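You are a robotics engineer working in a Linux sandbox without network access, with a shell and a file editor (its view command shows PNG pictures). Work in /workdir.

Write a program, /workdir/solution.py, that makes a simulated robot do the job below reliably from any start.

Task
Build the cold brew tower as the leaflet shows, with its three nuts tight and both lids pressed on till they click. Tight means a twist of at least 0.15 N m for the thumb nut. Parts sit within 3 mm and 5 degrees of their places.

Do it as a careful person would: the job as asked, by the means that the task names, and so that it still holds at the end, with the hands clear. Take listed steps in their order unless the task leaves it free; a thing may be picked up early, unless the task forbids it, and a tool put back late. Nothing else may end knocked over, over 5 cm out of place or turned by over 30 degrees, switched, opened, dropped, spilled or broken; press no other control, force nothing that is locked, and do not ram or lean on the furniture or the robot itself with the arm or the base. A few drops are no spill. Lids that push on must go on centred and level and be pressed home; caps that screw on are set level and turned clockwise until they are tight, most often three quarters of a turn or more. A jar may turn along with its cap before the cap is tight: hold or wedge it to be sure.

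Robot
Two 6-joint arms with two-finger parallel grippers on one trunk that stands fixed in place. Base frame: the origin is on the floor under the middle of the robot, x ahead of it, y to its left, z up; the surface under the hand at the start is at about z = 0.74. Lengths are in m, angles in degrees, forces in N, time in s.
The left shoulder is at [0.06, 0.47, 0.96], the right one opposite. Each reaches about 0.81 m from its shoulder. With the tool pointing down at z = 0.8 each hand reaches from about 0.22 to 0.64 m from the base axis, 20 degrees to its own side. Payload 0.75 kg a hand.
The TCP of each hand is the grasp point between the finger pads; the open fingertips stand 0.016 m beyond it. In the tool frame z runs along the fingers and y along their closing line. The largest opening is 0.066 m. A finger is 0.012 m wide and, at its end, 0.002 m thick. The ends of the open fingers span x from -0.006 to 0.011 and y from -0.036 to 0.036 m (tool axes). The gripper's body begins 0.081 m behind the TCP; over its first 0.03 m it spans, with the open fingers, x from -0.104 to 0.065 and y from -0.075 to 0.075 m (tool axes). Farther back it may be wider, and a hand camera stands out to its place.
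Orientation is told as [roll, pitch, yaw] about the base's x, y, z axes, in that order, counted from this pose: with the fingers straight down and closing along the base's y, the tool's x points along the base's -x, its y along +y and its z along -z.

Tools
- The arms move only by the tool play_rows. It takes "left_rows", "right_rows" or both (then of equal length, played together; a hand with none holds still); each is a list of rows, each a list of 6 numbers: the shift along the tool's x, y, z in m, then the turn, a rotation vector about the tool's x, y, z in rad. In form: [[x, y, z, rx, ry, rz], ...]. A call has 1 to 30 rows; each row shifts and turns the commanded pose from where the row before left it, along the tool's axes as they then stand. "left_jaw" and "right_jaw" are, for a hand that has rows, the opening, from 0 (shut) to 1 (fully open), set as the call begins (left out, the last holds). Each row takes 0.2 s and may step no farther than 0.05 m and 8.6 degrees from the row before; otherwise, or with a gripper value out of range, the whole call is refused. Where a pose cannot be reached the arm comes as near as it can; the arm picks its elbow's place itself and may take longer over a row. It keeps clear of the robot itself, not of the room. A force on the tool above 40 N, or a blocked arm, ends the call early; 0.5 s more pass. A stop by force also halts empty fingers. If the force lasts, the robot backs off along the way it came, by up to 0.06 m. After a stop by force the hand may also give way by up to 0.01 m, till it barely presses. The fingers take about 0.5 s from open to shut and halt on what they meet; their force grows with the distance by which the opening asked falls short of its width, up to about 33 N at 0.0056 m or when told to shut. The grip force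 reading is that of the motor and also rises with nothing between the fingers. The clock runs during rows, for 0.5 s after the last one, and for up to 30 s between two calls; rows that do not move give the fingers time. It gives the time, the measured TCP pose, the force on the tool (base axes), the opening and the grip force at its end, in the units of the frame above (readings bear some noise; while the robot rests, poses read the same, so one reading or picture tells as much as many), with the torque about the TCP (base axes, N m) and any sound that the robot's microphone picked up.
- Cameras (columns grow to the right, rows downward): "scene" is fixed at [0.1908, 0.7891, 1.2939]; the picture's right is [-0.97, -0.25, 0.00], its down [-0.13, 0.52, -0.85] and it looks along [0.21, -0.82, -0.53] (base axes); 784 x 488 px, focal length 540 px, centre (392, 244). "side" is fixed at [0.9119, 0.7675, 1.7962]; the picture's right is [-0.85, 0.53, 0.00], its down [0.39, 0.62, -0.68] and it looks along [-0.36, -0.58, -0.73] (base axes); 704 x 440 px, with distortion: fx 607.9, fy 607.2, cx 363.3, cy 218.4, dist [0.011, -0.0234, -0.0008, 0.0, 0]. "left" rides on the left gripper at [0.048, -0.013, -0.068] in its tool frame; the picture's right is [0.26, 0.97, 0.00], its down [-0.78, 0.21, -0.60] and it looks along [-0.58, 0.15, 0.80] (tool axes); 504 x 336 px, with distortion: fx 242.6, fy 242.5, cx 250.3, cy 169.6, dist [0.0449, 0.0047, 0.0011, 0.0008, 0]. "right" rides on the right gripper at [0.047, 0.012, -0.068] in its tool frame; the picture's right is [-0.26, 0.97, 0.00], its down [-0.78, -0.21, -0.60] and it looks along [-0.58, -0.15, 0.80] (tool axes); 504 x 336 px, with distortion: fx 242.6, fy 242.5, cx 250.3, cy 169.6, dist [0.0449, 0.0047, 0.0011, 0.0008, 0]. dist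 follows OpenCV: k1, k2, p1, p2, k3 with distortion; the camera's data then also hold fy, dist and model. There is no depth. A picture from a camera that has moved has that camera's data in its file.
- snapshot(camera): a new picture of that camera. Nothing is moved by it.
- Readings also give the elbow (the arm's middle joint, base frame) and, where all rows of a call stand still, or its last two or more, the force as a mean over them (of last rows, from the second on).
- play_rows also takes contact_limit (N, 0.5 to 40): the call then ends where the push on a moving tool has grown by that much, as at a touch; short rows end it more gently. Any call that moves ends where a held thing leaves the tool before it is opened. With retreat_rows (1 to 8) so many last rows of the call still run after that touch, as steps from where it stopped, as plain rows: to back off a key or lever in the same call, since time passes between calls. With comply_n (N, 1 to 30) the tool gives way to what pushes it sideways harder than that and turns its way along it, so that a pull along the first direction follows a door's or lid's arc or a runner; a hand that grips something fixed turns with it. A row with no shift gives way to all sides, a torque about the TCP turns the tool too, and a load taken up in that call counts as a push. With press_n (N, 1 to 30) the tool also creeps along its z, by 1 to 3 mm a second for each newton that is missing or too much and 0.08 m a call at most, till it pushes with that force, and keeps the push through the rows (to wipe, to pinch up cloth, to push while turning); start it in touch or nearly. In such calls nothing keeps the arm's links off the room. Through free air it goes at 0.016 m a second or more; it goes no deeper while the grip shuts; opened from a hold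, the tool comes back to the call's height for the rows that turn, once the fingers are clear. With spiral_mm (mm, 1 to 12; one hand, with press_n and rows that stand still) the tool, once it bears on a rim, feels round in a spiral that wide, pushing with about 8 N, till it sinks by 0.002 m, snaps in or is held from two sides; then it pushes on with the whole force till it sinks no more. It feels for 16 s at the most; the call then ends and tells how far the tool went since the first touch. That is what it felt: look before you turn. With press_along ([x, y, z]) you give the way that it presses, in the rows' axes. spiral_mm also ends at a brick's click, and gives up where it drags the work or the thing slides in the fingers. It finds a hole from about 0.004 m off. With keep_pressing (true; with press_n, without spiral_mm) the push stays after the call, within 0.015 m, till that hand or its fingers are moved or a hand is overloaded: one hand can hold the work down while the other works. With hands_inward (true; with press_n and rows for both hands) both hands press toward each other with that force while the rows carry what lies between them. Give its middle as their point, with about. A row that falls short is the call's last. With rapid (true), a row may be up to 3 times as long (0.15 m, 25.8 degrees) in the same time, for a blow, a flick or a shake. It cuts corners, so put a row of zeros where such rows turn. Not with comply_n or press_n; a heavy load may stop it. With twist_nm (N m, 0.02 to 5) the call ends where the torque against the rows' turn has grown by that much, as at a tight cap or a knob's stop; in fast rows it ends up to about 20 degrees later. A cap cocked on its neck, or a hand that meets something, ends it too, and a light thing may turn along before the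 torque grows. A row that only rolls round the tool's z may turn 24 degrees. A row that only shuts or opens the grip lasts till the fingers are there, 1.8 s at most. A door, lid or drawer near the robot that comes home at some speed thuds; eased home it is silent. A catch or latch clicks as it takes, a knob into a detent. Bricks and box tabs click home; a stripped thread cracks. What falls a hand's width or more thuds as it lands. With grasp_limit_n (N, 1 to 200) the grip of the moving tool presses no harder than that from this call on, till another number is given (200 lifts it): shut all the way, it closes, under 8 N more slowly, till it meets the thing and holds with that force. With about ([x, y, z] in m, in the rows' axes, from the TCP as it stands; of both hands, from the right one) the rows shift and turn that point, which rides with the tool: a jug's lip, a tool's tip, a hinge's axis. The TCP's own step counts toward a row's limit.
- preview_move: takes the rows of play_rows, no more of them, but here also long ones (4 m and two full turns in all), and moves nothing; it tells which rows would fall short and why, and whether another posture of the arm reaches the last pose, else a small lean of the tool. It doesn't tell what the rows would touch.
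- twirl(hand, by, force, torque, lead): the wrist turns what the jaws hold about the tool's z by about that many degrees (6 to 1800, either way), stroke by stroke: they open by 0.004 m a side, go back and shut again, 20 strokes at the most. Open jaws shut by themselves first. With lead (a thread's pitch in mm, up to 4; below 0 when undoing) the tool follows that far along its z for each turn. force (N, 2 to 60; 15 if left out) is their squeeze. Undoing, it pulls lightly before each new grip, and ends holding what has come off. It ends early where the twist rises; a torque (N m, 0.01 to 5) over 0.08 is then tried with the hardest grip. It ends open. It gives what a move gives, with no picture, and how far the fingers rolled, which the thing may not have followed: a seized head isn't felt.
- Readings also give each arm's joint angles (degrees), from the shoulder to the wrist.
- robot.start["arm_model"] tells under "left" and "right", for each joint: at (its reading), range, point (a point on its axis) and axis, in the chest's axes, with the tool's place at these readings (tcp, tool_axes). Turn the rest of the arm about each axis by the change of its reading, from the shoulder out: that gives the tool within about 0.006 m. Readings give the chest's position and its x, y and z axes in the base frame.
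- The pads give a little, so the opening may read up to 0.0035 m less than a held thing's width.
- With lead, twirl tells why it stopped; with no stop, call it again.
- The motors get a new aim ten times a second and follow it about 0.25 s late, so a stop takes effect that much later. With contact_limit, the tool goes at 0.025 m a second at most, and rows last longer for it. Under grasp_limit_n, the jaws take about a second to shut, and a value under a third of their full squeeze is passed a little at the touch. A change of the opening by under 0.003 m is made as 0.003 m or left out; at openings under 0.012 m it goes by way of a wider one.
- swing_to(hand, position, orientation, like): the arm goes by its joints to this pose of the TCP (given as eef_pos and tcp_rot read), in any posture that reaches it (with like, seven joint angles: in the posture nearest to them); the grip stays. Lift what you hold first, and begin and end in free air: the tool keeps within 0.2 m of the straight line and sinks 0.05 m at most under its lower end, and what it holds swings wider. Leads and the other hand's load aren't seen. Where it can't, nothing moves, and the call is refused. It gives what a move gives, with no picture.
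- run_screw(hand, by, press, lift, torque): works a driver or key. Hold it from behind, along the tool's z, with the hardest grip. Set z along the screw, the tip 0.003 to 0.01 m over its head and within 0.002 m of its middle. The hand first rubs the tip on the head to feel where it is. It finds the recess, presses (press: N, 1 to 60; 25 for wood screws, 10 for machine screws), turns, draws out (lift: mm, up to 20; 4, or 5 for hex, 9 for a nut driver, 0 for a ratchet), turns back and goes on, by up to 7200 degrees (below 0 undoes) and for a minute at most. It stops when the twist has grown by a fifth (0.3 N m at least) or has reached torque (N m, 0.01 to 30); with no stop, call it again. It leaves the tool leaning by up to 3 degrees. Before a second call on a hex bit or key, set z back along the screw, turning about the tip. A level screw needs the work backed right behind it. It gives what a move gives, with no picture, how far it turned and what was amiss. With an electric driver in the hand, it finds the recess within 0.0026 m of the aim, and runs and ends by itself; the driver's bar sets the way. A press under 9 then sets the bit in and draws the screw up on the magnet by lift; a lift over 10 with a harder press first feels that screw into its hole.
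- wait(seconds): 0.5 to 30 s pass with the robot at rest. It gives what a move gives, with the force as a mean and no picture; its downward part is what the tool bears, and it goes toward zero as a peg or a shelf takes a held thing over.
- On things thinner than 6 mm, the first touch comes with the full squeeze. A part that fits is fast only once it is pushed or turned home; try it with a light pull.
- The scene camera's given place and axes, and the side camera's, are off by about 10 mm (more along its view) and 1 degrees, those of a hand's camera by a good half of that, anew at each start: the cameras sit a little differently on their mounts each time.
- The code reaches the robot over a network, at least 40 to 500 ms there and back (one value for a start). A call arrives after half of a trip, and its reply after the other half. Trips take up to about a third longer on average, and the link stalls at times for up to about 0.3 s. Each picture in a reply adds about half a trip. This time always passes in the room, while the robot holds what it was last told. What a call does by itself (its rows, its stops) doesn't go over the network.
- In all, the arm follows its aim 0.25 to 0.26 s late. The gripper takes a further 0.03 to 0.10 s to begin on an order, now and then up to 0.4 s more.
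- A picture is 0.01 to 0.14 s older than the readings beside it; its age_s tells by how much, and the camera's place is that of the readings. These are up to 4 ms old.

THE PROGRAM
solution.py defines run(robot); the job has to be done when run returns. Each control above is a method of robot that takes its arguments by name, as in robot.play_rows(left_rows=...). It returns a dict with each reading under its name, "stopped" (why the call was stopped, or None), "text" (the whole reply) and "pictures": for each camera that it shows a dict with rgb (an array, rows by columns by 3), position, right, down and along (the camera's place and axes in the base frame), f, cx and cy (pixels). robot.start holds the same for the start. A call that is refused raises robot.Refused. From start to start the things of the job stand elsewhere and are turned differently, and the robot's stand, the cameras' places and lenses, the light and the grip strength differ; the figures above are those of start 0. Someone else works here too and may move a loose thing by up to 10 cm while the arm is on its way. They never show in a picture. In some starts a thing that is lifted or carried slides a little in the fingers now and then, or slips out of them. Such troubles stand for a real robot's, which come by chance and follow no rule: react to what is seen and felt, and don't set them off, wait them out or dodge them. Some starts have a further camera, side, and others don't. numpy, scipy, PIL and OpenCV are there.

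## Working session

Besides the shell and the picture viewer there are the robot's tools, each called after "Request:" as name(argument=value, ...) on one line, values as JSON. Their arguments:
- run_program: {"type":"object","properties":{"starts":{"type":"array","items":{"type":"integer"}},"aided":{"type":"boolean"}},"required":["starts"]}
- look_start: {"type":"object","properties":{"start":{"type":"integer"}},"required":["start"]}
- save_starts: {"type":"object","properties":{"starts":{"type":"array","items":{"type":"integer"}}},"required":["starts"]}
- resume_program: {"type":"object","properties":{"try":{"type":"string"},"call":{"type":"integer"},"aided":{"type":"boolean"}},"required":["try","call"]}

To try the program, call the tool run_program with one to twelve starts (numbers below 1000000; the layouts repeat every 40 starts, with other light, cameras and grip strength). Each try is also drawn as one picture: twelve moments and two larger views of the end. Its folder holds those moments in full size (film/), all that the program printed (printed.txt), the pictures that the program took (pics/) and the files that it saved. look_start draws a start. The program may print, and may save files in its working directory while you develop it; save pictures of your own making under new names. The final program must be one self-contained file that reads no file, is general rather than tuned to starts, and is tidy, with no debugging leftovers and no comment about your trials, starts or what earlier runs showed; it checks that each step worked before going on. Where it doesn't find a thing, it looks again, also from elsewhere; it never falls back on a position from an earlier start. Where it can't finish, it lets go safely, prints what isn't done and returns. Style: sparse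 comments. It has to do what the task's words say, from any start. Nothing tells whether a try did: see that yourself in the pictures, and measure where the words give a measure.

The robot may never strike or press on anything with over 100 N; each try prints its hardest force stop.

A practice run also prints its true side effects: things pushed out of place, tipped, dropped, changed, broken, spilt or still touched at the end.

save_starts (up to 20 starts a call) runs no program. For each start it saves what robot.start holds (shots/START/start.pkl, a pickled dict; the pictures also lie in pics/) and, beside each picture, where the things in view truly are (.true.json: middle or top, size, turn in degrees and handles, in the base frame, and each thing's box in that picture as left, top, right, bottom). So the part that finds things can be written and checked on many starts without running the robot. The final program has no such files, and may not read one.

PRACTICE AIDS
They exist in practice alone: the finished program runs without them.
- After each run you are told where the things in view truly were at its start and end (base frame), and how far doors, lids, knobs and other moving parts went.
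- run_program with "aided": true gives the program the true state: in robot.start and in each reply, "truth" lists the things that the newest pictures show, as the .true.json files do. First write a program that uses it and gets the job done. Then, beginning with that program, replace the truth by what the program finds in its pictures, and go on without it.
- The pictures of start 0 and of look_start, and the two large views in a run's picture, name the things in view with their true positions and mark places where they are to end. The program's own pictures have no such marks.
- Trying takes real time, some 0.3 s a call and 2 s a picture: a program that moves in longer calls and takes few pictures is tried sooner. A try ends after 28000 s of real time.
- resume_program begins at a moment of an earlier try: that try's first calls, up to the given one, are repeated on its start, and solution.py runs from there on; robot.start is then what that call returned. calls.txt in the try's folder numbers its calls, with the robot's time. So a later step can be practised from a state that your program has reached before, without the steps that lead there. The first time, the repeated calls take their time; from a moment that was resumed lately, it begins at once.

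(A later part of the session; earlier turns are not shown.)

```bash
cd /workdir; cat src/f_fit.py src/g_find.py
```

```text
# ---------------------------------------------------------------- fitting shapes to pictures

def behind_rings(eye, points, rings, slack):
    """Which points the rings, grown by slack, hide from an eye; all in the rings' frame."""
    ray = (points - eye)[:, None]
    start = eye[:2] - rings[:, :2]
    inner, outer, low, high = (rings[:, 2:] + np.array([-1, 1, -1, 1]) * slack).T
    rise = np.where(np.abs(ray[..., 2]) < 1e-9, 1e-9, ray[..., 2])
    first, last = np.clip(np.sort([(low - eye[2]) / rise, (high - eye[2]) / rise], 0), 0, 1)
    flat = ray[..., :2]
    nearest = np.clip(-(flat * start).sum(-1) / ((flat * flat).sum(-1) + 1e-12), first, last)
    at_first, at_last, at_nearest = (norm(start + t[..., None] * flat) for t in (first, last, nearest))
    return ((last > first) & (at_nearest < outer) & ((np.maximum(at_first, at_last) > inner) | (rings[:, 2] == 0))).any(1)


def behind_hands(view, points):
    hidden = np.zeros(len(points), bool)
    for hand, tool in view.tools.items():
        back = inverse(tool)
        eye, ends = carry(back, view.eye), carry(back, points)
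        for planes in hand_planes(hand, round(view.widths[hand] / MM))[:2 if hand == view.arm.hand else None]:
            outside = planes[:, :3] @ eye + planes[:, 3] - 1.2 * MM
            closing = (ends - eye) @ planes[:, :3].T
            t = -outside / np.where(np.abs(closing) < 1e-12, 1e-12, closing)
            hidden |= np.where(closing < 0, t, 0).max(1) < np.minimum(np.where(closing >= 0, t, 1).min(1), 1)
    return hidden


def in_sight(view, points, things, own=None):
    pixels = view.project(points)
    seen = ((pixels > 4) & (pixels < np.array(view.rgb.shape[1::-1]) - 5)).all(1) & ~behind_hands(view, points)
    for thing in things:
        if not thing.shape.glass and seen.any():
            back = inverse(thing.seen_in(view))
            seen[seen] = ~behind_rings(carry(back, view.eye), carry(back, points[seen]), thing.shape.opaque,
                                       -0.25 * MM if thing is own else 0.3 * MM)
    return seen


def outline(thing, view, things):
    """Points of a thing's edges that a view shows, and the edges' directions, in the thing's frame."""
    pose, points, along = thing.seen_in(view), [np.zeros((0, 3))], [np.zeros((0, 3))]
    eye = carry(inverse(pose), view.eye)
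    for x, y, radius, z in thing.shape.rims:
        step = 4 * norm(eye - [x, y, z]) / view.focal[0]
        angles = np.linspace(0, 2 * np.pi, int(np.clip(2 * np.pi * radius / step, 12, 120)), endpoint=False)
        out = np.column_stack([np.cos(angles), np.sin(angles), 0 * angles])
        points.append([x, y, z] + radius * out)
        along.append(np.cross(UP, out))
    for x, y, radius, low, high in thing.shape.walls:
        away = eye[:2] - [x, y]
        if norm(away) > 1.2 * radius:
            step = 4 * norm(eye - [x, y, (low + high) / 2]) ** 2 / norm(away) / view.focal[0]
            levels = spaced(low + 1.5 * MM, high - 1.5 * MM, step)[:, None] * UP
            for side in (-1, 1):
                points.append([x, y, 0] + radius * heading(bearing(away) + side * np.arccos(radius / norm(away))) + levels)
                along.append(0 * levels + UP)
    points, along = np.vstack(points), np.vstack(along)
    seen = in_sight(view, carry(pose, points), {thing, *things}, thing)
    return points[seen], along[seen]


def edge_profiles(thing, views, things, reach):
    """For each edge point: the contrast across the edge, every half pixel, and its pixels' shift per twist of the thing."""
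    profiles, slopes = [np.zeros((0, 4 * reach + 1))], [np.zeros((0, 6))]
    for view in views:
        points, along = outline(thing, view, things)
        if not len(points):
            continue
        pose = thing.seen_in(view)
        nudges = [along] + [0 * points + axis for axis in np.eye(3)]
        pixels = view.project(carry(pose, points))
        tangent, *shifts = (view.project(carry(pose, points + 1e-5 * nudge)) - pixels for nudge in nudges)
        tangent = unit(tangent)
        normal = tangent[:, ::-1] * [1, -1]
        slope = np.column_stack([(shift * normal).sum(1) for shift in shifts]) / 1e-5
        slopes.append(np.hstack([slope, np.cross(points, slope)]))
        line = pixels[:, None] + normal[:, None] * np.arange(-reach - 6, reach + 6.1, 0.5)[:, None]
        colours = sum(view.sample(view.tones, line + k * tangent[:, None], cv2.INTER_CUBIC) for k in (-1.3, 0, 1.3)) / 3
        change = (ndimage.gaussian_filter1d(colours, 1.1, axis=1, order=1) ** 2).sum(2)
        contrast = 2 * np.sqrt(ndimage.gaussian_filter1d(change, 2.2 if thing.shape.glass else 0.6, axis=1))
        contrast = contrast / (contrast + 12)
        profiles.append((contrast - 0.7 * ndimage.gaussian_filter1d(contrast, 7, axis=1))[:, 12:-12])
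    return np.vstack(profiles), np.vstack(slopes)


def read_off(profiles, shifts):
    index = np.clip(np.rint(2 * shifts).astype(int) + profiles.shape[1] // 2, 0, profiles.shape[1] - 1)
    return profiles[np.arange(len(profiles)), index]


def best_twist(profiles, slopes, spread, off):
    """Searches the twists that spread allows, ever more narrowly, for the one that puts most edges on contrast."""
    rng = np.random.default_rng(0)
    slopes = slopes @ spread
    guesses = np.vstack([np.zeros(6), rng.normal(size=(1500, 6))])
    stride = np.linalg.cholesky(np.linalg.inv(slopes.T @ slopes / len(slopes) + np.eye(6)))
    for blur in (1.6, 1.0, 0.6, 0.4):
        soft = ndimage.gaussian_filter1d(profiles, 2 * blur, axis=1)
        soft[:, [0, -1]] = soft.mean()
        scores = read_off(soft, guesses @ slopes.T).mean(1) - 0.0015 * norm(guesses + off) ** 2
        best = guesses[np.argsort(-scores)[:30]]
        guesses = np.vstack([best, (best + rng.normal(size=(25, 30, 6)) @ stride.T * blur * 0.6).reshape(-1, 6)])
    return spread @ best[0]


def nearest_peaks(profiles):
    """Offset in pixels and height of the contrast's peak that best explains each edge point."""
    offsets = (np.arange(profiles.shape[1]) - profiles.shape[1] // 2) / 2
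    before, here, after = profiles[:, :-2], profiles[:, 1:-1], profiles[:, 2:]
    heights = np.where((here > before) & (here >= after), np.maximum(here, 0), 0)
    pick = np.arange(len(here)), (heights * np.exp(-0.5 * (offsets[1:-1] / 1.3) ** 2)).argmax(1)
    bend = np.minimum(before[pick] + after[pick] - 2 * here[pick], -1e-6)
    return offsets[1:-1][pick[1]] + np.clip((before[pick] - after[pick]) / (4 * bend), -0.3, 0.3), heights[pick]


def fit(thing, views, things, spread):
    """Moves a thing, about as far as spread allows, onto its edges; gives the share of them found, and how many.

    spread holds standard deviations of its twist, or is a matrix whose columns are such twists."""
    spread = np.diag(spread) if np.ndim(spread) == 1 else spread
    start, back = thing.seat, np.linalg.pinv(spread)

    def moved():
        change = inverse(start) @ thing.seat
        return back @ np.r_[change[:3, 3], to_rotvec(change[:3, :3])]

    for scale in (1.0, 0.35):
        slopes = edge_profiles(thing, views, things, 1)[1]
        if len(slopes) < 10:
            return 0.0, 0
        reach = int(np.clip(3 * scale * np.percentile(norm(slopes @ spread), 90), 3, 45))
        profiles, slopes = edge_profiles(thing, views, things, reach)
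        thing.seat = twisted(thing.seat, best_twist(profiles, slopes, scale * spread, scale * moved()))
    for slack in (0.9, 0.6, 0.5):
        profiles, slopes = edge_profiles(thing, views, things, 3)
        if len(slopes) < 10:
            return 0.0, 0
        offsets, heights = nearest_peaks(profiles)
        slopes, off, step = slopes @ spread, moved(), np.zeros(6)
        for _ in range(5):
            weights = np.minimum(heights / 0.2, 1) ** 2 / (1 + ((offsets - slopes @ step) / slack) ** 2) ** 2
            step = np.linalg.solve(slopes.T * weights @ slopes + np.eye(6), slopes.T @ (weights * offsets) - off)
        thing.seat = twisted(thing.seat, spread @ step)
    found = (heights > 0.09) & (np.abs(offsets - slopes @ step) < 0.9)
    return found.mean(), found.sum()


# ---------------------------------------------------------------- finding parts

# Rims to look for, as radius and height above the table; a painted circle on the part; and its hue. Lengths in mm.
MARKS = {"base": ([(75, 20)], (42, 20), (0.14, -0.48)),
         "shelf": ([(67.9, 23), (16.9, 23)], (35, 8), (0.14, -0.48)),
         "sleeve": ([(8.8, 100), (4.7, 100)], (7, 95), (0.24, -0.36)),
         "nut": ([(12.4, 17), (10.3, 20)], (5, 18), (0.22, -0.95)),
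         "coaster": ([(29.2, 17), (26.4, 17)], (15, 10), (0.23, -0.3)),
         "brown lid": ([(25.8, 20), (7.8, 20)], (17, 16), (0.35, -0.4)),
         "pale lid": ([(29.8, 20), (3.2, 20)], (17, 16), (0.07, -0.33)),
         "needle": ([(8, 92), (11, 29)], (4, 89), (0.78, 0)),
         "filter": ([(18.5, 7), (6.3, 63)], (12, 4), (-0.03, 0.05)),
         "beaker": ([(24.2, 63), (25.1, 43), (25.1, 33), (25.1, 23)], (25, 30), (-0.1, -0.04)),
         "cup": ([(22.4, 67), (22.9, 57), (22.5, 23)], (23, 53), (0.13, -0.2)),
         "tank": ([(28, 76), (29, 57), (29, 52), (28, 20)], (29, 56), (-0.22, 0.12))}
ON_TABLE = np.array([3 * MM, 3 * MM, 2.5 * MM, 0, 0, 0])
CELL = 1.5 * MM


def circle(radius, count):
    return np.array([radius * heading(k * 2 * np.pi / count) for k in range(count)])


def white_of(views):
    pixels = np.vstack([view.rgb[::4, ::4].reshape(-1, 3) for view in views]).astype(float)
    return np.median(pixels[pixels.sum(1) >= np.percentile(pixels.sum(1), 88)], 0)


def colours_at(points, views, things, own=None):
    """Per view and point: brightness and hue (red and blue against green), all as logarithms; nan where hidden."""
    logs = np.array([np.log((view.sample(view.rgb, view.project(points)) + 1.0) / view.arm.white) for view in views])
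    logs[~np.array([in_sight(view, points, things, own) for view in views])] = np.nan
    return np.dstack([logs[..., 1], logs[..., ::2] - logs[..., 1:2]])


def unexplained(view, things):
    """The part of a picture that shows neither a hand nor a known thing."""
    pixels = np.dstack(np.meshgrid(*(np.arange(2, size, 4) for size in view.rgb.shape[1::-1])))
    rays = np.pad(view.straightened(pixels), ((0, 0), (0, 1)), constant_values=1)
    mask = np.uint8(~behind_hands(view, carry(view.pose, 0.3 * rays))).reshape(pixels.shape[:2])
    for thing in things:
        for x, y, _, radius, low, high in thing.shape.rings:
            corners = view.project(carry(thing.seen_in(view), np.vstack([circle(radius, 12) + [x, y, z] for z in (low, high)])))
            if np.ptp(corners, axis=0).max() < 400:
                cv2.fillConvexPoly(mask, cv2.convexHull(np.int32(corners / 4)), 0)
    return cv2.resize(cv2.erode(mask, np.ones((3, 3)), borderValue=0), view.rgb.shape[1::-1]).astype(np.float32)


def level_edges(masks, grid):
    """The edges that the views agree on in a level plane, as complex numbers with twice their direction."""
    total, weights = 0, 3
    for view, mask in masks.items():
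        pixels, rays = view.project(grid), view.eye - grid
        weight = view.sample(mask, pixels) * (np.maximum(rays[..., 2], 0) / norm(rays) ** 2) ** 2
        image = view.sample(view.tones, pixels)
        edge = ((cv2.Sobel(image, -1, 1, 0, scale=1 / 8) + 1j * cv2.Sobel(image, -1, 0, 1, scale=1 / 8)) ** 2).sum(2)
        contrast = np.sqrt(np.abs(edge)) + 1e-6
        total, weights = total + weight * edge / (contrast * (contrast + 8)), weights + weight
    return total / weights


def roundness(edges, radius, width):
    steps = np.arange(-int(radius / CELL) - 4, int(radius / CELL) + 5)
    offset = np.add.outer(1j * steps, steps) * CELL
    weight = np.exp(-0.5 * ((np.abs(offset) - radius) / width) ** 2)
    kernel = weight * np.exp(2j * np.angle(offset)) / weight.sum()
    return cv2.filter2D(edges.real, -1, kernel.real) + cv2.filter2D(edges.imag, -1, kernel.imag)


def nearest_views(thing, views, count=6):
    outside = carry(thing.pose, thing.shape.skin[::3])
    worth = [in_sight(view, outside, []).mean() / norm(view.eye - thing.place) for view in views]
    return [views[i] for i in np.argsort(worth)[::-1][:count] if worth[i] > 0]


def turn_onto_posts(thing, views):
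    """Turns the base or a shelf so that its rods or small holes lie where its face is most unlike itself."""
    face = (thing.shape.rings[thing.shape.rings[:, 3] > 0.05, 5].max() + 0.3 * MM) * UP
    colours = colours_at(carry(thing.seat, circle(0.055, 180) + face), views, [])
    unlike = np.minimum(norm(colours - np.nanmedian(colours.reshape(-1, 3), 0)), 0.6).reshape(-1, 60)
    profile = ndimage.gaussian_filter1d(np.nansum(unlike, 0) / (np.isfinite(unlike).sum(0) + 1), 1, mode="wrap")
    thing.seat = thing.seat @ frame(turn(2, 2 * DEG * profile.argmax()))


def likeness(thing, views, things, spread=ON_TABLE):
    """Fits a thing to the views; tells how well its edges and hue agree with them: about 1 if they do."""
    views = nearest_views(thing, views)
    if not views:
        return 0.0
    share, count = fit(thing, views, things, spread)
    _, (radius, z), hue = MARKS[thing.name]
    colours = colours_at(carry(thing.pose, circle(radius * MM, 16) + z * MM * UP), views, [thing, *things], thing)
    if np.isnan(colours).all() or count < 25:
        return 0.0
    seen = np.nanmedian(colours.reshape(-1, 3), 0)[1:]
    hue = np.multiply(hue, np.clip(seen @ hue / np.dot(hue, hue), 1, 4 if thing.name in ("cup", "tank") else 1))
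    off = norm(seen - hue) / (0.15 + 0.2 * norm(hue))
    return share / (0.42 if thing.shape.glass else 0.72) / (1 + off**2 / 2)


def overlap(one, two):
    return norm(one.place[:2] - two.place[:2]) < one.shape.radius + two.shape.radius - 6 * MM


def find(names, views, known, low, high):
    """Those of the named parts that the views show between two corners on the table, besides the known ones."""
    grid = np.dstack(np.meshgrid(*(np.arange(a, b, CELL) for a, b in zip(low, high)), [TABLE]))
    found = []
    for glass in (False, True):
        wanted = [name for name in names if SHAPES[name].glass == glass]
        masks = {view: unexplained(view, known + found) for view in views if wanted}
        edges_at = functools.cache(lambda z: level_edges(masks, grid + z * MM * UP))
        guesses = []
        for name in dict.fromkeys(wanted):
            score = sum(roundness(edges_at(z), radius * MM, (1.6 if glass else 1.05) * MM) for radius, z in MARKS[name][0])
            peaks = np.argwhere(score == ndimage.maximum_filter(score, 15))
            for row, column in peaks[np.argsort(-score[tuple(peaks.T)])][:wanted.count(name) + (6 if glass else 4)]:
                thing = Thing(name, frame(None, grid[row, column] + {"base": 0, "shelf": 15}.get(name, 3) * MM * UP))
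                if name in ("base", "shelf") and nearest_views(thing, views):
                    turn_onto_posts(thing, nearest_views(thing, views))
                spread = ON_TABLE + [0, 0, 0, 0, 0, 3 * DEG * (name in ("base", "shelf"))]
                guesses.append((likeness(thing, views, known + found, spread), thing))
        for score, thing in sorted(guesses, key=lambda guess: -guess[0]):
            if score > 0.55 and thing.name in wanted and not any(overlap(thing, other) for other in known + found):
                wanted.remove(thing.name)
                found.append(thing)
    return found
```

```bash
cd /workdir; cat src/h_bench.py src/i_grips.py
```

```text
# ---------------------------------------------------------------- the bench

PARKED = {"left": np.radians([12, -22, 105, 0, 85, 0]), "right": np.radians([-12, -22, 105, 0, 85, 0])}
LEAFLET_AHEAD = np.array([0.79, -0.08, 0.87]), unit(np.array([0.87, 0, -0.5]))
KIT = collections.Counter(list(SHAPES) + 5 * ["sleeve"] + ["shelf", "nut", "nut"])
UNSEEN = [(0.48, -0.02, 0, 0.27, 0, 0.985), (0.7, 0, 0, 0.75, 0, 0.85)]


class Bench:
    """The arms, what is known of the things before them, and ways of looking."""

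    def __init__(self, robot):
        self.arms = self.left, self.right = [Arm(robot, hand) for hand in SHOULDER]
        self.left.partner, self.right.partner = self.right, self.left
        self.leaflet, self.unseen = LEAFLET_AHEAD, UNSEEN
        self.things, self.built = [], []
        self.rng = np.random.default_rng(0)

    def space(self, arm, without=(), **options):
        rings = [ring for thing in self.things if not thing.holder and thing not in without for ring in thing.rings()]
        return Space(arm, self.unseen + rings, self.leaflet, **options)

    def travel(self, arm, q, speed=0.18):
        for corner in self.space(arm).route(arm.q, q)[1:]:
            arm.go(corner, speed)

    def park(self, arm):
        if np.abs(arm.q - PARKED[arm.hand]).max() > 3 * DEG:
            self.travel(arm, PARKED[arm.hand])

    def wake(self):
        for arm in self.arms:
            arm.swing(arm.q - [0, max(0.02, (1.06 - arm.pose[2, 3]) / 0.45), 0, 0, 0, 0])
        for arm in self.arms:
            self.park(arm)

    def calibrate(self):
        views = []
        for attempt in range(3):
            for arm in self.arms:
                for q in telling_poses(arm, self.space(arm), self.leaflet[0], 7 if attempt else 12, self.rng):
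                    self.travel(arm, q)
                    views.append(arm.look())
                self.park(arm)
            try:
                self.leaflet = calibrate(self.arms, views, self.leaflet)
                break
            except Trouble:
                if attempt == 2:
                    raise
        for arm in self.arms:
            own = [view for view in views if view.arm is arm]
            arm.white, arm.fingers = white_of(own), finger_offset(own)

    def survey(self, spots, count, earlier=()):
        """Pictures, from as many sides as may be, of places on the table."""
        known = [thing for thing in self.things if not thing.astray and thing.shape.height > 0.08]

        def gain(view):
            rays = view.eye - spots
            return np.minimum(in_sight(view, spots, known) * np.maximum(rays[:, 2], 0) ** 0.5 / norm(rays) ** 2.5 / 12, 1)

        pool = []
        for arm in self.arms:
            space = self.space(arm, other=False)
            for spot, (swing, slant, distance) in zip(self.rng.choice(spots, 30 * count), self.rng.uniform(
                    [-45, 5, 0.2], [45, 55, 0.45], (30 * count, 3))):
                azimuth = bearing(spot - SHOULDER[arm.hand]) + swing * DEG
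                q = joints(arm.hand, sighting(arm, spot, azimuth, slant * DEG, distance, low=5 * DEG))
                if q is not None and leeway(q) > 4 * DEG and q[4] > 12 * DEG and space.clearance(q, False) > 0.03:
                    pool.append((arm, q, gain(arm.glimpse(q))))
        covered, chosen, views = sum(map(gain, earlier), np.zeros(len(spots))), [], list(earlier)
        while pool and len(chosen) < count:
            arm, q, more = pool.pop(int(np.argmin([np.exp(-covered - more).sum() for _, _, more in pool])))
            covered += more
            chosen.append((arm, q))
            pool = [entry for entry in pool if entry[0] is not arm or np.abs(entry[1] - q).max() > 12 * DEG]
        for arm in self.arms:
            tour = [q for owner, q in chosen if owner is arm]
            if tour:
                self.park(arm.partner)
            while tour:
                self.travel(arm, tour.pop(int(np.argmin([np.abs(q - arm.q).max() for q in tour]))))
                views.append(arm.look())
        return views

    def take_stock(self, centre, reach, count, earlier=()):
        """Looks over the table round a point, for parts that have left their places and for those that are missing."""
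        spots = np.array(list(itertools.product(np.arange(0.25, 0.8, 0.04), np.arange(-0.74, 0.66, 0.04), (0.76, 0.82))))
        beside = np.abs(spots[:, 1] - self.leaflet[0][1]) > 0.2
        spots = spots[(((spots - self.leaflet[0]) @ self.leaflet[1] < 0) | beside) & (norm(spots[:, :2] - centre[:2]) < reach)]
        views = self.survey(spots, count, earlier)
        doubtful = [thing for thing in self.things if thing.astray]
        sure = [thing for thing in self.things if not thing.astray]
        doubtful += [thing for thing in sure if thing not in self.built and norm(thing.place[:2] - centre[:2]) < reach
                     and likeness(Thing(thing.name, thing.seat), views, set(sure) - {thing}) < 0.5]
        sure = [thing for thing in sure if thing not in doubtful]
        wanted = list((KIT - collections.Counter(thing.name for thing in sure)).elements())
        found = find(wanted, views, sure, spots.min(0)[:2] - 0.04, spots.max(0)[:2] + 0.04)
        say('stock', reach, 'doubt', [t.name for t in doubtful], 'wanted', wanted if sure else '', 'found', [(t.name, (t.place * 1000).round().tolist()) for t in found] if sure else len(found))  #D
        keep('stock', views[len(earlier):], found or self.things[:1], self); dump_stock(self, views, spots)  #D
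        for new in found:
            old = min((thing for thing in doubtful if thing.name == new.name),
                      key=lambda thing: norm(thing.place - new.place), default=None)
            if old:
                doubtful.remove(old)
                old.seat, old.astray = new.seat, False
            else:
                self.things.append(new)
        return views

    def search(self, thing):
        """Finds a part that isn't where it was: first near that place, then all over the table."""
        thing.astray, views = True, []
        for reach, count in ((0.16, 7), (0.25, 8), (2.0, 16)):
            views = self.take_stock(thing.place, reach, count, views)
            if not thing.astray:
                return
        raise Trouble(f"the {thing.name} is nowhere to be seen")

    def missing(self):
        return KIT - collections.Counter(thing.name for thing in self.things)

    def prepare(self):
        """Finds the arms' errors, the parts and the bare mat."""
        views = []
        for count in (18, 10, 10, 10):
            if self.missing():
                views = self.take_stock(self.leaflet[0], 2.0, count, views)
                self.built = [thing for thing in self.things if thing.name == "base"]
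                self.unseen = UNSEEN[len(self.built):]
        if not self.built:
            raise Trouble("the base is nowhere to be seen")
        self.unseen = []
        self.map_mat(views)

    def map_mat(self, views):
        """For points on the table: how far the bare mat reaches round them."""
        base = self.built[0]
        grid = np.dstack(np.meshgrid(np.arange(0.18, 0.7, 0.005), np.arange(-0.4, 0.35, 0.005), [base.place[2]]))
        points = grid.reshape(-1, 3)
        colours = np.ma.median(np.ma.masked_invalid(colours_at(points, views, self.things)), 0)
        distance = norm(points - base.place)
        mat = np.ma.median(colours[(distance > 0.08) & (distance < 0.1)], 0)
        unlike = (norm(np.ma.filled((colours - mat) * [0.25, 1, 1], 0)) > 0.15) & (distance > 0.08)
        unlike = ndimage.binary_opening(unlike.reshape(grid.shape[:2]), np.ones((3, 3)))
        self.mat = points, ndimage.distance_transform_edt(np.pad(~unlike, 1))[1:-1, 1:-1].ravel() * 0.005

    def room_at(self, points, without):
        """How far points on the table are from all that stands about."""
        rings = [ring for thing in self.things if thing not in without and not thing.holder for ring in thing.rings()]
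        return gap_to_rings(points, np.array(rings) * [1, 1, 0, 1, 0, 1] - [0, 0, 1, 0, 0, 0])

    def free_spots(self, radius, without):
        points, bare = self.mat
        points = points[bare > radius]
        return points[self.room_at(points, without) > radius]


# ---------------------------------------------------------------- choosing grips

PAD = np.array([3.5, 0, 10]) * MM
Grip = collections.namedtuple("Grip", "aside height width opening force tilts")
Way = collections.namedtuple("Way", "mark tool path")


def grips(aside, height, width, opening, force, tilts):
    """Ways to hold a part: where the pads' middle lies from its axis and above its foot, and the jaws' widths, in mm."""
    return [Grip(side * MM, height * MM, width * MM, opening * MM, force, np.radians(tilts)) for side in {aside, -aside}]


GRIPS = {"coaster": grips(0, 12, 58.4, 66, 12, range(30, 56, 5)),
         "beaker": grips(23.5, 56, 3, 16, 15, range(50, 61, 5)) + grips(0, 52, 50, 64, 12, range(70, 81, 5)),
         "brown lid": grips(15.5, 18, 21, 29, 20, range(9, 14)) + grips(0, 15, 51.8, 66, 15, (20, 35, 50)),
         "cup": grips(0, 57, 46, 60, 12, range(60, 81, 5)) + grips(21.5, 60, 3, 16, 15, range(50, 61, 5)),
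         "filter": grips(0, 57, 12.6, 30, 15, range(20, 71, 10)),
         "sleeve": grips(0, 84, 18, 36, 20, range(35, 76, 10)),
         "shelf": grips(42, 4, 52, 66, 200, range(20, 61, 10)) + grips(42, 8.5, 52, 66, 200, range(20, 61, 10)),
         "nut": grips(0, 11, 25, 42, 15, range(0, 51, 10)),
         "tank": grips(0, 60, 58, 66, 12, range(20, 66, 10)),
         "pale lid": grips(0, 15, 59.8, 66, 20, range(15, 56, 10)),
         "needle": grips(0, 86, 16, 34, 15, range(20, 71, 10))}


def seat_in(arm, grip, tilt, pad=PAD):
    """The pose in the tool of a part that is held upright."""
    axes = aim(0.0, tilt)
    return inverse(frame(axes, [0, grip.aside, grip.height] - axes @ (pad + arm.fingers)))


def lowest(arm, tool, opening):
    return carry(tool, arm.points(True, opening, False))[:, 2].min()


def comfort(path):
    """About 1 for a path that stays well off the joints' ends, the stretched elbow and the straight wrist."""
    bent = np.abs(path[:, 4]).min() * (np.ptp(np.sign(path[:, 4])) == 0)
    return min(leeway(path) / (10 * DEG), (bent - 8 * DEG) / (12 * DEG))


def way_down(space, tool, rise):
    """The tool's way straight down to a pose; its mark is above 0 where it will do and about 1 where it is good."""
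    path = trace(space.hand, shifted(tool, spaced(rise, 0, 0.06)[:, None] * UP))
    if path is None or comfort(path) < 0:
        return Way(-9.0, tool, None)
    ease = min(comfort(path), 1.5)
    room = min(space.clearance(q) for q in path[::-1][:3]) / (9 * MM)
    return Way(min(ease, room, 1) * (1 + 0.1 * (ease + min(room, 2) - np.abs(path[:, 3]).max() / 2)), tool, path)


def best_way(space, pose, seat, rise, threefold=False):
    """The best way down to a part that is to sit so in the tool, over the turns that leave the part the same."""
    def best(turns):
        ways = [way_down(space, tool, rise) for tool in pose @ frame(turn(2, np.radians(turns))) @ inverse(seat)]
        return max(zip(ways, turns), key=lambda pair: pair[0].mark)

    way, angle = best(range(0, 360, 120 if threefold else 6))
    return way if threefold or not -0.3 < way.mark < 1 else best(range(angle - 4, angle + 5))[0]


def aligned(tool, load, target):
    """The pose near the tool's in which it holds its load at the target."""
    spin = bearing((inverse(target) @ tool @ load.seat)[:, 0])
    return target @ frame(turn(2, spin - wrap(spin, 120 * DEG) * (load.name == "shelf"))) @ inverse(load.seat)


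def in_hand(thing):
    """The twists by which a held thing may differ from what is known."""
    back = inverse(thing.seat)
    shifts, turns = back[:3, :3] * [1.5 * MM, MM, 1.5 * MM], back[:3, :3] * [1.2 * DEG, 3 * DEG, 1.2 * DEG]
    return np.block([[shifts, np.cross(carry(back, PAD), turns.T).T], [np.zeros((3, 3)), turns]])
```

```bash
cd /workdir; cat src/j_hands.py
```

```text
# ---------------------------------------------------------------- handling parts

STANDING = np.array([2.5 * MM, 2.5 * MM, 1.5 * MM, 0, 0, 3 * DEG])
LEANING = np.array([0, 0, 0, 2 * DEG, 2 * DEG, 0])


def surface(thing):
    return thing.outside[::1 + len(thing.shape.skin) // 30]


def lean(pose):
    return np.arccos(np.clip(pose[2, 2], -1, 1))


def at_rest(thing):
    return STANDING + LEANING * (thing.name == "needle" or lean(thing.pose) > DEG)


class Hands(Bench):
    """Looking closely, taking parts up and setting them down."""

    def viewpoints(self, arm, probes, count, slants, distances, through=()):
        """One or two postures from which the places of some points are best measured."""
        centre, space, pool = probes.mean(0), self.space(arm), []
        things = [thing for thing in self.things if thing not in through and not thing.astray]
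        for azimuth, slant, distance in itertools.product(range(0, 360, 15), slants, distances):
            q = joints(arm.hand, sighting(arm, centre, azimuth * DEG, slant * DEG, distance, low=self.rng.uniform(12, 21) * DEG))
            if q is not None and comfort(q[None]) > 0.3 and space.clearance(q, False) > 0.022:
                view = arm.glimpse(q)
                ray = unit(centre - view.eye)
                pool.append((q, in_sight(view, probes, things).mean() ** 2 * (np.eye(3) - np.outer(ray, ray)) / distance**2))
        if not pool:
            return []
        postures, gains = map(np.array, zip(*pool))
        picks = np.array(list(itertools.combinations_with_replacement(range(len(pool)), count)))
        doubt = np.trace(np.linalg.inv(gains[picks].sum(1) + np.eye(3)), axis1=1, axis2=2)
        effort = np.abs(postures[picks] - arm.q).max(2).mean(1) + np.ptp(postures[picks], axis=1).max(1)

        @functools.cache
        def reachable(index):
            try:
                return bool(space.route(arm.q, postures[index], 0))
            except Trouble:
                return False

        order = np.argsort(doubt * (1 + 0.1 * effort) * self.rng.uniform(1, 1.1, len(picks)))
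        return next((list(postures[pick]) for pick in picks[order] if all(map(reachable, pick))), [])

    def views_from(self, arm, postures):
        views = []
        for q in sorted(postures, key=lambda q: np.abs(q - arm.q).max()):
            if np.abs(q - arm.q).max() > 1.5 * DEG:
                self.travel(arm, q)
            views.append(arm.look())
        return views

    def watch(self, arm, thing, count, slants):
        if arm.width < 0.06:
            arm.jaws(FULLY_OPEN)
        distances = 0.11 + thing.shape.height / 2 + thing.shape.radius + np.array([0.02, 0.06, 0.12, 0.2])
        return self.views_from(arm, self.viewpoints(arm, surface(thing), count, slants, distances, [thing]))

    def nearest_arm(self, place):
        return min(self.arms, key=lambda arm: norm(place - SHOULDER[arm.hand]))

    def in_tower(self, place):
        return norm(place[:2] - self.built[0].place[:2]) < 0.09

    def inspect(self, thing):
        """Close views of a loose part, which is searched for if it has moved."""
        for _ in range(3):
            if thing.astray:
                self.search(thing)
            arm = self.nearest_arm(thing.place)
            self.park(arm.partner)
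            steep = not (thing.shape.glass or self.in_tower(thing.place))
            if not self.in_tower(thing.place):
                self.unseen = [(*thing.place[:2], 0, 0.1, 0, thing.top - 0.015)]
            views = self.watch(arm, thing, 2, (25, 40, 55) if steep else (45, 60, 70))
            self.unseen, was = [], thing.seat
            score = likeness(thing, views, self.things, at_rest(thing))
            say('inspect', thing.name, round(score, 2), (thing.place - was[:3, 3]) * 1000, thing.place * 1000); keep('inspect', views, [thing], self)  #D
            if score > 0.6:
                return views
            thing.seat, thing.astray = was, True
        raise Trouble(f"the {thing.name} can't be made out")

    def rise_over(self, place):
        """How far a part has to be lifted from a place to be clear of what is round it."""
        if not self.in_tower(place):
            return 0.07
        return max(part.top for part in self.built) + 0.014 - place[2]

    def plan(self, arm, thing, target):
        """The grip with which an arm best takes a part and brings it to a target: mark, grip and way down to the part."""
        best, shelf = (0.0, None, None), thing.name == "shelf"
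        bottom = thing.outside[:, 2].min()
        floor = bottom - 0.01 * (bottom > self.built[0].place[2] + 0.011)
        for grip in GRIPS[thing.name]:
            here = self.space(arm, [thing], width=self.opening(thing, grip), other=False)
            there = self.space(arm, [thing], width=min(grip.opening, grip.width + 7 * MM), other=False)
            for tilt, spin in itertools.product(grip.tilts, range(0, 120, 6 if shelf else 120)):
                seat = seat_in(arm, grip, tilt) @ frame(turn(2, spin * DEG))
                put = best_way(there, target, seat, self.rise_over(target[:3, 3]), shelf)
                worth = put.mark * (1 - 0.3 * (shelf and grip.height > 5 * MM))
                if worth > best[0]:
                    take = best_way(here, thing.pose, seat, self.rise_over(thing.place), shelf)
                    mark = min(worth, 0.8 * take.mark + 0.2 * worth, 1.25 * take.mark)
                    if mark > best[0] and lowest(arm, take.tool, grip.opening) > floor:
                        best = mark, grip, take
        return best

    def opening(self, thing, grip):
        return min(grip.opening, grip.width + 9 * MM) if self.in_tower(thing.place) else grip.opening

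    def take(self, arm, thing, grip, way, views):
        """Grips a part, after a last look from just above it, and lifts it."""
        seat, opening, lift = inverse(way.tool) @ thing.pose, self.opening(thing, grip), self.rise_over(thing.place)
        rise = thing.top - carry(way.tool, PAD)[2] + 0.02
        self.park(arm.partner)
        arm.jaws(opening)
        self.travel(arm, way.path[0])
        arm.line(shifted(way.tool, rise * UP))
        view, was = arm.look(), thing.seat
        share, count = fit(thing, [view], self.things, at_rest(thing))
        thing.seat = was
        score = likeness(thing, [view, *views], self.things, 0.5 * at_rest(thing))
        say('last look', round(share, 2), count, round(score, 2), (thing.place - was[:3, 3]) * 1000); keep('last', [view], [thing], self)  #D
        if share < (0.2 if thing.shape.glass else 0.35) or score < 0.5:
            thing.seat = was
            raise Trouble(f"the {thing.name} has moved")
        goal = thing.pose @ inverse(seat)
        arm.settle(shifted(goal, (rise - 0.009) * UP), 0.8 * MM, 3, PAD)
        arm.line(goal, 0.04)
        arm.settle(goal, 1.0 * MM, 2, PAD)
        arm.jaws(0, grip.force)
        say('grip', round(arm.width * 1000, 1), (carry(arm.pose, PAD) - carry(goal, PAD)) * 1000)  #D
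        if not -4.5 * MM < arm.width - grip.width < 3.5 * MM or arm.width < 0.7 * MM:
            arm.jaws(opening)
            raise Trouble(f"the {thing.name} wasn't caught")
        thing.seat = inverse(arm.pose) @ thing.pose
        thing.seat[1, 3] = (thing.seat[1, 3] + seat[1, 3]) / 2
        thing.holder, arm.load, arm.grip = arm, thing, grip
        arm.line(shifted(arm.pose, lift * UP), 0.06)
        self.regard(arm, [arm.look()])

    def regard(self, arm, views):
        """Measures how a part sits in the hand; tells whether it could."""
        load, was, fits = arm.load, arm.load.seat, []
        enough = 0.36 if load.shape.glass else 0.6
        for scale in (1, 2.5, 5):
            load.seat = was
            share, count = fit(load, views, self.things, scale * in_hand(load))
            fits.append((share - 0.02 * scale, load.seat))
            if share > enough:
                break
        share, load.seat = max(fits, key=lambda pair: pair[0])
        d = inverse(was) @ load.seat; say('in hand', len(fits), round(share, 2), count, 'pad', (carry(inverse(d), carry(inverse(was), PAD)) - carry(inverse(was), PAD)) * -1000, 'foot', d[:3, 3] * 1000, np.degrees(to_rotvec(load.seat[:3, :3] @ was[:3, :3].T)), round(arm.width * 1000, 1)); keep('hand', views, [load], self)  #D
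        if share < 0.6 * enough:
            load.seat = was
        return share >= 0.6 * enough

    def way_in(self, arm, target, tool=None):
        """The way down that brings the load to a target: the best one, or the one near a pose of the tool."""
        load, rise = arm.load, self.rise_over(target[:3, 3])
        space = self.space(arm, width=min(arm.grip.opening, arm.width + 7 * MM), load=False, other=False)
        if tool is None:
            return best_way(space, target, load.seat, rise, load.name == "shelf")
        return way_down(space, aligned(tool, load, target), rise)

    def let_go(self, arm, back=()):
        """Opens the fingers a little and draws them straight up and off the part."""
        load, pose = arm.load, arm.load.pose
        arm.unload(pose)
        arm.jaws(min(arm.grip.opening, arm.width + 9 * MM))
        if len(back):
            arm.follow(back)
        arm.line(shifted(arm.pose, 0.012 * UP), 0.04)
        clear = max(load.top, load.place[2] + self.rise_over(load.place) - 0.014) + 0.028
        arm.line(shifted(arm.pose, max(clear - arm.pose[2, 3], 0.01) * UP))
        arm.ahead = []

    def places_for(self, thing):
        """Free places where a part may be set down, some way apart, the nearest first."""
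        spots, places = self.free_spots(thing.shape.radius + 0.02, [thing]), []
        for spot in spots[np.argsort(norm(spots - thing.place))]:
            if all(norm(spot - place) > 0.03 for place in places):
                places.append(spot)
        return places[:16]

    def set_down(self, arm, places):
        load = arm.load
        turns = range(0, 120, 10 if load.name == "shelf" else 120)
        for least, place in itertools.product((0.6, 0.2), places):
            way = max((self.way_in(arm, frame(turn(2, angle * DEG), place)) for angle in turns), key=lambda way: way.mark)
            if way.mark > least:
                target = way.tool @ load.seat
                self.travel(arm, way.path[0])
                self.regard(arm, [arm.look()])
                arm.line(shifted(aligned(way.tool, load, target), 0.008 * UP))
                arm.line(shifted(aligned(way.tool, load, target), -1.5 * MM * UP), 0.025)
                self.let_go(arm)
                load.seat = frame(target[:3, :3], [*load.place[:2], place[2]])
                say('set down', load.name, load.place * 1000)  #D
                return
        raise Trouble(f"no place to set the {load.name} down")

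    def best_plan(self, thing, target):
        return max(((*self.plan(arm, thing, target), arm) for arm in self.arms), key=lambda plan: plan[0])

    def relay(self, thing, target, views):
        """Moves a part to a place from where it can be brought to its target."""
        was, options = thing.seat, []
        for place in self.places_for(thing):
            thing.seat = frame(turn(2, bearing(was[:, 0])), place)
            onward, middle, thing.seat = self.best_plan(thing, target)[0], thing.seat, was
            if onward > 0.25:
                mark, *plan = self.best_plan(thing, middle)
                options.append((min(mark, onward), place, plan))
                if sum(option[0] > 0.4 for option in options) > 1:
                    break
        mark, place, plan = max(options, key=lambda option: option[0], default=(0, None, None))
        say('relay', thing.name, mark, place)  #D
        if mark < 0.25:
            raise Trouble(f"no grip for the {thing.name}")
        grip, way, arm = plan
        self.take(arm, thing, grip, way, views)
        self.set_down(arm, [place, *self.places_for(thing)])

    def loose(self, name):
        return [thing for thing in self.things if thing.name == name and thing not in self.built]

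    def fetch(self, name, target):
        """Takes a loose part up so that it can be brought to a target; gives the arm that holds it."""
        for _ in range(3):
            if not self.loose(name):
                self.take_stock(target[:3, 3], 2.0, 18)
            loose = self.loose(name)
            for thing in sorted(loose, key=lambda thing: norm(thing.place - target[:3, 3]) - thing.astray):
                views = self.inspect(thing)
                mark, grip, way, arm = self.best_plan(thing, target)
                say('plan', name, arm.hand, round(mark, 2), grip and (round(grip.aside, 4), round(np.degrees(np.arccos(-way.tool[2, 2]))), np.degrees(way.path[-1]).round()))  #D
                if mark > 0.25:
                    self.take(arm, thing, grip, way, views)
                    return arm
            if loose:
                self.relay(thing, target, views)
        raise Trouble(f"no {name} can be had")

    def back_out(self, arm):
        """Leaves a place that was entered from the side."""
        if arm.way_out is not None:
            arm.line(arm.pose @ frame(None, arm.way_out), 0.05)
            arm.way_out = None

    def get_clear(self, arm):
        """Draws an arm out of a tight place, and up as far as it must or can."""
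        arm.ahead, arm.bias = [], np.zeros(6)
        self.back_out(arm)
        pose, path = arm.pose, [arm.q]
        low = arm.load.place if arm.load else pose[:3, 3] - 0.016 * UP
        for height in np.arange(0.005, self.rise_over(low) if self.in_tower(low) else 0.86 - pose[2, 3], 0.005):
            q = joints(arm.hand, shifted(pose, height * UP), path[-1])
            if q is None or leeway(q) < min(leeway(path[0]), 0) - DEG:
                break
            path.append(q)
        if len(path) > 1:
            arm.follow(path[1:], 0.05)
```

```bash
cd /workdir; sed -n 1,270p src/k_tower.py
```

```text
# ---------------------------------------------------------------- the tower

Step = collections.namedtuple("Step", "name mate place entry")


def step(name, mate, height, entry, where=(0, 0, 0)):
    """A part's foot ends at a height in its mate's frame; they first meet when it is higher by entry. Both in mm."""
    return Step(name, mate, where + height * MM * UP, entry * MM)


LEAFLET = [step("coaster", "base", 16.3, 4), step("beaker", "coaster", 9.3, 3.7), step("brown lid", "beaker", 52, 8),
           *(step("sleeve", "base", 20, 215, post) for post in POSTS), step("shelf", "base", 115, 120),
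           step("cup", "shelf", -12.3, 20.3), step("filter", "cup", 23, 41),
           *(step("sleeve", "base", 123, 112, post) for post in POSTS), step("shelf", "base", 218, 17),
           *(step("nut", "base", 231.5, 3.5, post) for post in POSTS),
           step("tank", "shelf", -8, 16), step("pale lid", "tank", 64, 8), step("needle", "pale lid", -58.3, 74.5)]
IN_TOWER = np.array([MM, MM, MM, 0.5 * DEG, 0.5 * DEG, DEG])
PER_VIEW = np.repeat([1.5 * MM, 0.3 * DEG], 3)
FINGERTIP = np.array([8.5, 0, 16]) * MM
ROD_TIP = turned([(0, 3, 190, 235)], [(2.3, 235)])
NUT_TRAVEL, PITCH, TIGHT = 5.5 * MM, MM, 0.22


def touching(arm, tilt, tip):
    """The pose in the tool of a level face that the fingertips touch."""
    return seat_in(arm, Grip(0, 0, 0, 0, 0, 0), tilt, tip)


class Builder(Hands):
    """The leaflet's steps."""

    def mate(self, step):
        return [part for part in self.built if part.name == step.mate][-1]

    def target(self, step):
        return self.mate(step).pose @ frame(None, step.place)

    def refit_tower(self, views, scale=1):
        """Moves all that is built onto the views, and then each view onto it; tells whether they show it."""
        base = self.built[0]
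        solid = [part.shape.at(carry(inverse(base.seat), part.place)) for part in self.built[1:] if not part.shape.glass]
        whole = Thing("tower", base.seat, sum(solid, base.shape))
        loose = [thing for thing in self.things if thing not in self.built and not thing.astray]
        fit(whole, views, loose, np.array([2 * MM * scale] * 2 + [MM, 0.15 * DEG, 0.15 * DEG, 1.5 * DEG * scale]))
        seat, moves, found, sought = whole.seat, {}, 0, 0
        for view in views:
            share, count = fit(whole, [view], loose, PER_VIEW)
            found, sought = found + count, sought + count / max(share, 0.01)
            if share > 0.55:
                moves[view] = seat @ inverse(whole.seat)
            whole.seat = seat
        move = seat @ inverse(base.seat)
        say('tower', round(found / (sought + 1), 2), found, (whole.place - base.place) * 1000, np.degrees(to_rotvec(move[:3, :3])), round(np.degrees(lean(seat)), 2), [(v.arm.hand[0], round(norm(carry(m, base.place + 0.15 * UP) - base.place - 0.15 * UP) * 1000, 1)) for v, m in moves.items()]); keep('tower', views, [whole], self)  #D
        if found < 0.55 * sought + 5:
            return False
        for view, by in moves.items():
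            view.move(by)
        for part in self.built:
            part.seat = move @ part.seat
        return True

    def confirm_tower(self, views):
        if not self.refit_tower(views):
            raise Trouble("the tower isn't where it was")

    def find_tower(self):
        base = self.built[0]
        if len(self.built) == 1:
            return self.inspect(base)
        views = []
        for arm in self.arms:
            self.park(arm.partner)
            views += self.watch(arm, base, 1, (45, 60))
        if not any([self.refit_tower(views, scale) for scale in (6, 2, 1)]):
            raise Trouble("the tower isn't where it was")

    def ways_to_post(self, arm, grip, poses, post):
        """Marks and tool poses for holding a post while the base goes through some poses, the best first."""
        base, start, spaces, options = self.built[0], self.built[0].seat, [], []
        for base.seat in (poses[0], poses[-1]):
            spaces.append(self.space(arm, width=grip.opening, other=len(poses) == 1))
        base.seat = start
        for tilt, swing in itertools.product(grip.tilts, range(-60, 61, 10)):
            places = carry(poses, post[None])[:, 0]
            tools = frame(turn(2, bearing(places[0] - SHOULDER[arm.hand]) + swing * DEG), places) @ inverse(seat_in(arm, grip, tilt))
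            path = trace(arm.hand, [tools[0] @ frame(None, -0.04 * UP), *tools])
            if path is not None:
                ends = (way_down(space, tool, 0.0).mark for space, tool in zip(spaces, tools[[0, -1]]))
                options.append((min(comfort(path), *ends) - abs(swing) / 400, tools))
        return max(options, key=lambda option: option[0], default=(0, None))

    def hold_post(self, arm, grip, tool):
        base = self.built[0]
        tool = inverse(base.seat) @ tool
        arm.jaws(grip.opening)
        self.travel(arm, joints(arm.hand, base.seat @ tool @ frame(None, -0.04 * UP)))
        self.confirm_tower([arm.look()])
        arm.way_out = -0.05 * UP
        arm.line(base.seat @ tool, 0.05)
        arm.settle(base.seat @ tool, 1.2 * MM, 2)
        arm.jaws(0, grip.force)
        say('post', arm.hand, arm.width * 1000)  #D
        if abs(arm.width - grip.width) > 4 * MM:
            raise Trouble("the post wasn't caught")

    def leave_post(self, arm, grip):
        arm.jaws(grip.opening)
        self.back_out(arm)

    def stand(self):
        """Slides the base to where both arms reach over it, with a rod towards each shoulder."""
        base = self.built[0]
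        for _ in range(5):
            self.inspect(base)
            spots = [spot for spot in self.free_spots(0.088, self.built)
                     if self.room_at(np.linspace(base.place, spot, 12)[2:], self.built).min() > 0.08] + [base.place]
            spot = min(spots, key=lambda spot: np.abs(spot[:2] - [0.335, -0.02]).sum())
            yaw = wrap(bearing(base.seat[:, 0]), 120 * DEG)
            base.seat = frame(turn(2, yaw), base.place)
            say('stand', base.place * 1000, round(np.degrees(yaw), 1), 'to', spot * 1000)  #D
            if norm((spot - base.place)[:2]) < 0.012 and abs(yaw) < 8 * DEG:
                return
            self.slide(frame(None, [*spot[:2], base.place[2]]))
        raise Trouble("the base doesn't go where it is wanted")

    def slide(self, target):
        """Draws the base along by a rod in each hand, or with one hand if the other can't reach."""
        base, grip = self.built[0], grips(0, 58, 6, 26, 200, range(45, 76, 10))[0]
        poses = np.concatenate([[base.seat], blend(base.seat, target, 24)])
        plans = {arm: self.ways_to_post(arm, grip, poses, post) for arm, post in zip(self.arms, POSTS[1:])}
        say('slide', [round(p[0], 2) for p in plans.values()])  #D
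        plans = {arm: tools for arm, (mark, tools) in plans.items() if mark > 0.25}
        if not plans:
            raise Trouble("the base is out of reach")
        for arm, tools in plans.items():
            self.hold_post(arm, grip, base.seat @ inverse(poses[0]) @ tools[0])
        next(iter(plans)).send(*(arm.orders(trace(arm.hand, tools[1:], arm.q)) for arm, tools in plans.items()))
        base.seat = target
        for arm in plans:
            self.leave_post(arm, grip)

    def bring(self, arm, step):
        """Holds the load just over where it enters its mate; gives points round that entry."""
        load, watcher, way = arm.load, arm.partner, None
        for _ in range(3):
            way = self.way_in(arm, self.target(step))
            say('bring', round(way.mark, 2), None if way.path is None else np.degrees(way.path[[0, -1]]).round().tolist())  #D
            if way.mark < 0.08:
                break
            self.travel(arm, way.path[0])
            arm.ahead, view, planned = list(forward(arm.hand, way.path)), arm.look(), way.mark
            self.regard(arm, [view])
            zone = carry(self.target(step), np.vstack([circle(min(load.shape.radius, 0.055), 8) + (step.entry + z) * UP
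                                                       for z in (-0.01, 0.02)]))
            if watcher.width < 0.06:
                watcher.jaws(FULLY_OPEN)
            if step.entry + 0.01 < self.rise_over(zone.mean(0) - step.entry * UP):
                views = self.views_from(watcher, self.viewpoints(watcher, zone, 1 + (planned < 0.9), (45, 60), (0.2, 0.26)))
                self.confirm_tower([view, *views])
            way = self.way_in(arm, self.target(step), way.tool)
            if way.mark > max(0.05, min(0.5 * planned, 0.25)):
                arm.line(shifted(way.tool, (load.place[2] - self.target(step)[2, 3]) * UP))
                arm.line(shifted(way.tool, (step.entry + 0.012) * UP))
                return zone
        raise Trouble(f"no way to bring the {load.name} in")

    def fit_mate(self, step, views):
        mate, others = self.mate(step), self.things
        was = mate.place  #D
        if step.mate == "base" and step.name != "coaster":
            tips = [ROD_TIP.at(post) for post in POSTS if step.name == "shelf" or norm((post - step.place)[:2]) < MM]
            others, mate = set(others) - {mate}, Thing("rods", mate.seat, sum(tips[1:], tips[0]))
        share, count = fit(mate, views, others, np.array([MM, MM, 0.6 * MM, 0, 0, 0]))
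        say('mate', round(share, 2), count, (mate.place - was) * 1000)  #D
        self.mate(step).seat = mate.seat

    def gauge(self, arm, step, postures):
        """Measures the load against its mate in the other arm's views, and shifts the tower to where this arm would meet it."""
        load, views, own = arm.load, self.views_from(arm.partner, postures), arm.look()
        if not self.regard(arm, [own]) and not self.regard(arm, [own, *views]):
            raise Trouble(f"the {step.name} can't be made out in the hand")
        self.confirm_tower([own, *views])
        self.fit_mate(step, views or [own])
        seat, foot = load.seat, load.place
        share, count = fit(load, views, self.things, np.repeat([1.5 * MM, DEG], 3))
        keep('gauge', views + [own], [arm.load, self.mate(step)], self)  #D
        say('against', round(share, 2), count, (load.place - foot) * 1000, np.degrees(to_rotvec(load.seat[:3, :3] @ seat[:3, :3].T)))  #D
        if share < (0.25 if load.shape.glass else 0.4):
            load.seat = seat
        miss = foot - load.place if views else foot - carry(own.tools[arm.hand], seat[:3, 3])
        load.seat = frame(load.seat[:3, :3], seat[:3, 3])
        for part in self.built:
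            part.seat = shifted(part.seat, miss)

    def astray_by(self, part, step):
        """How far a part is beside and above its place, and how much it leans."""
        off = inverse(self.target(step)) @ part.pose
        return norm(off[:2, 3]), off[2, 3], lean(off)

    def snapped(self):
        return any("snap" in arm.heard for arm in self.arms)

    def insert(self, arm, step):
        """Feels the held part into its mate; whenever it stands on the rim, it is measured afresh and aimed a little aside."""
        load, watcher, zone = arm.load, arm.partner, None
        depth, inside = max(step.entry - 0.007, -1.5 * MM), max(step.entry - 4 * MM, step.entry / 2) + 0.02 * (step.entry == 0)
        for attempt in range(20):
            if zone is None or attempt % 4 == 0:
                zone = self.bring(arm, step) if zone is None else zone
                postures = self.viewpoints(watcher, zone, 2, (50, 65, 80), (0.15, 0.19, 0.24, 0.3), [load, self.mate(step)])
            self.gauge(arm, step, postures)
            way = self.way_in(arm, self.target(step), arm.pose)
            say('off', (load.place - self.target(step)[:3, 3]) * 1000, round(np.degrees(apart(arm.pose, way.tool)[1]), 1), round(way.mark, 2))  #D
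            if way.mark < 0.02:
                self.get_clear(arm)
                zone = None
                continue
            tool = shifted(way.tool, np.clip(0.2 * (attempt - 2), 0, 1.2) * MM * heading(2.4 * attempt))
            if apart(arm.pose, tool)[1] > 2 * DEG:
                arm.line(shifted(tool, (step.entry + 0.008) * UP), 0.04)
            arm.settle(shifted(tool, (step.entry + 0.004) * UP), 0.5 * MM, 6, load.seat[:3, 3])
            was = load.place - self.target(step)[:3, 3]  #D
            arm.line(shifted(tool, depth * UP), 0.025)
            say('probed', was * 1000, (load.place - self.target(step)[:3, 3] - step.entry * UP) * 1000, arm.force)  #D
            if self.astray_by(load, step)[1] < inside + 2 * MM:
                self.gauge(arm, step, sorted(postures, key=lambda q: np.abs(q - watcher.q).max())[:1 + (step.entry < 0.006)])
            beside, above, slant = self.astray_by(load, step)
            say('in?', np.array([beside * 1000, (above - step.entry) * 1000, np.degrees(slant)]))  #D
            if beside < 4 * MM and above < inside and slant < 3.5 * DEG or self.snapped():
                return
            arm.line(shifted(tool, (step.entry + 0.01) * UP), 0.04)
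        raise Trouble(f"the {step.name} doesn't go in")

    def lower(self, arm, step):
        """Lowers the load in stages, and eases it where it sticks."""
        load = arm.load
        for _ in range(3):
            goal = aligned(arm.pose, load, self.target(step))
            for height in spaced(max(self.astray_by(load, step)[1], -MM), -1.5 * MM, 0.04)[1:]:
                arm.line(shifted(goal, height * UP), 0.04)
                say('lower', round(height * 1000), (load.place - self.target(step)[:3, 3] - height * UP) * 1000, arm.force)  #D
                if self.astray_by(load, step)[1] > height + 7 * MM:
                    break
            if self.astray_by(load, step)[1] < 6 * MM or self.snapped():
                return
            arm.line(shifted(arm.pose, 3 * MM * UP), 0.025)
            self.gauge(arm, step, self.viewpoints(arm.partner, surface(load), 2, (50, 65, 80), (0.19, 0.24, 0.3), [load]))

    def sits(self, arm, part, step, play=3 * MM):
        """Looks whether a part that was let go is in its place."""
        slants, views = (20, 40, 55) if part.name == "filter" else (45, 60, 75), []
        part.astray = False
        for watcher, count in ((arm.partner, 1), (arm, 1), (arm, 2)):
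            views += self.watch(watcher, part, count, slants)
            if watcher is arm:
                self.confirm_tower(views)
                part.seat = self.target(step)
                share, count = fit(part, views, self.things, IN_TOWER * [2, 2, 2, 4, 4, 1])
                beside, above, slant = self.astray_by(part, step)
                off = inverse(self.target(step)) @ part.pose; say('CHECK', part.name, round(share, 2), count, off[:3, 3] * 1000, np.degrees(off[:2, 2])); keep('check', views, [part, self.mate(step)], self)  #D
                seen = share > (0.28 if part.shape.glass else 0.45)
                if seen and beside < (3.3 if step.name == "coaster" else 4.5) * MM and above < play and slant < 3 * DEG:
                    shift = (part.place - self.target(step)[:3, 3]) * [1, 1, 0]
                    part.seat = shifted(self.target(step), shift * min(1, 1.5 * MM / (beside + 1e-9)))
                    return True
        part.astray = not seen
        return False
```

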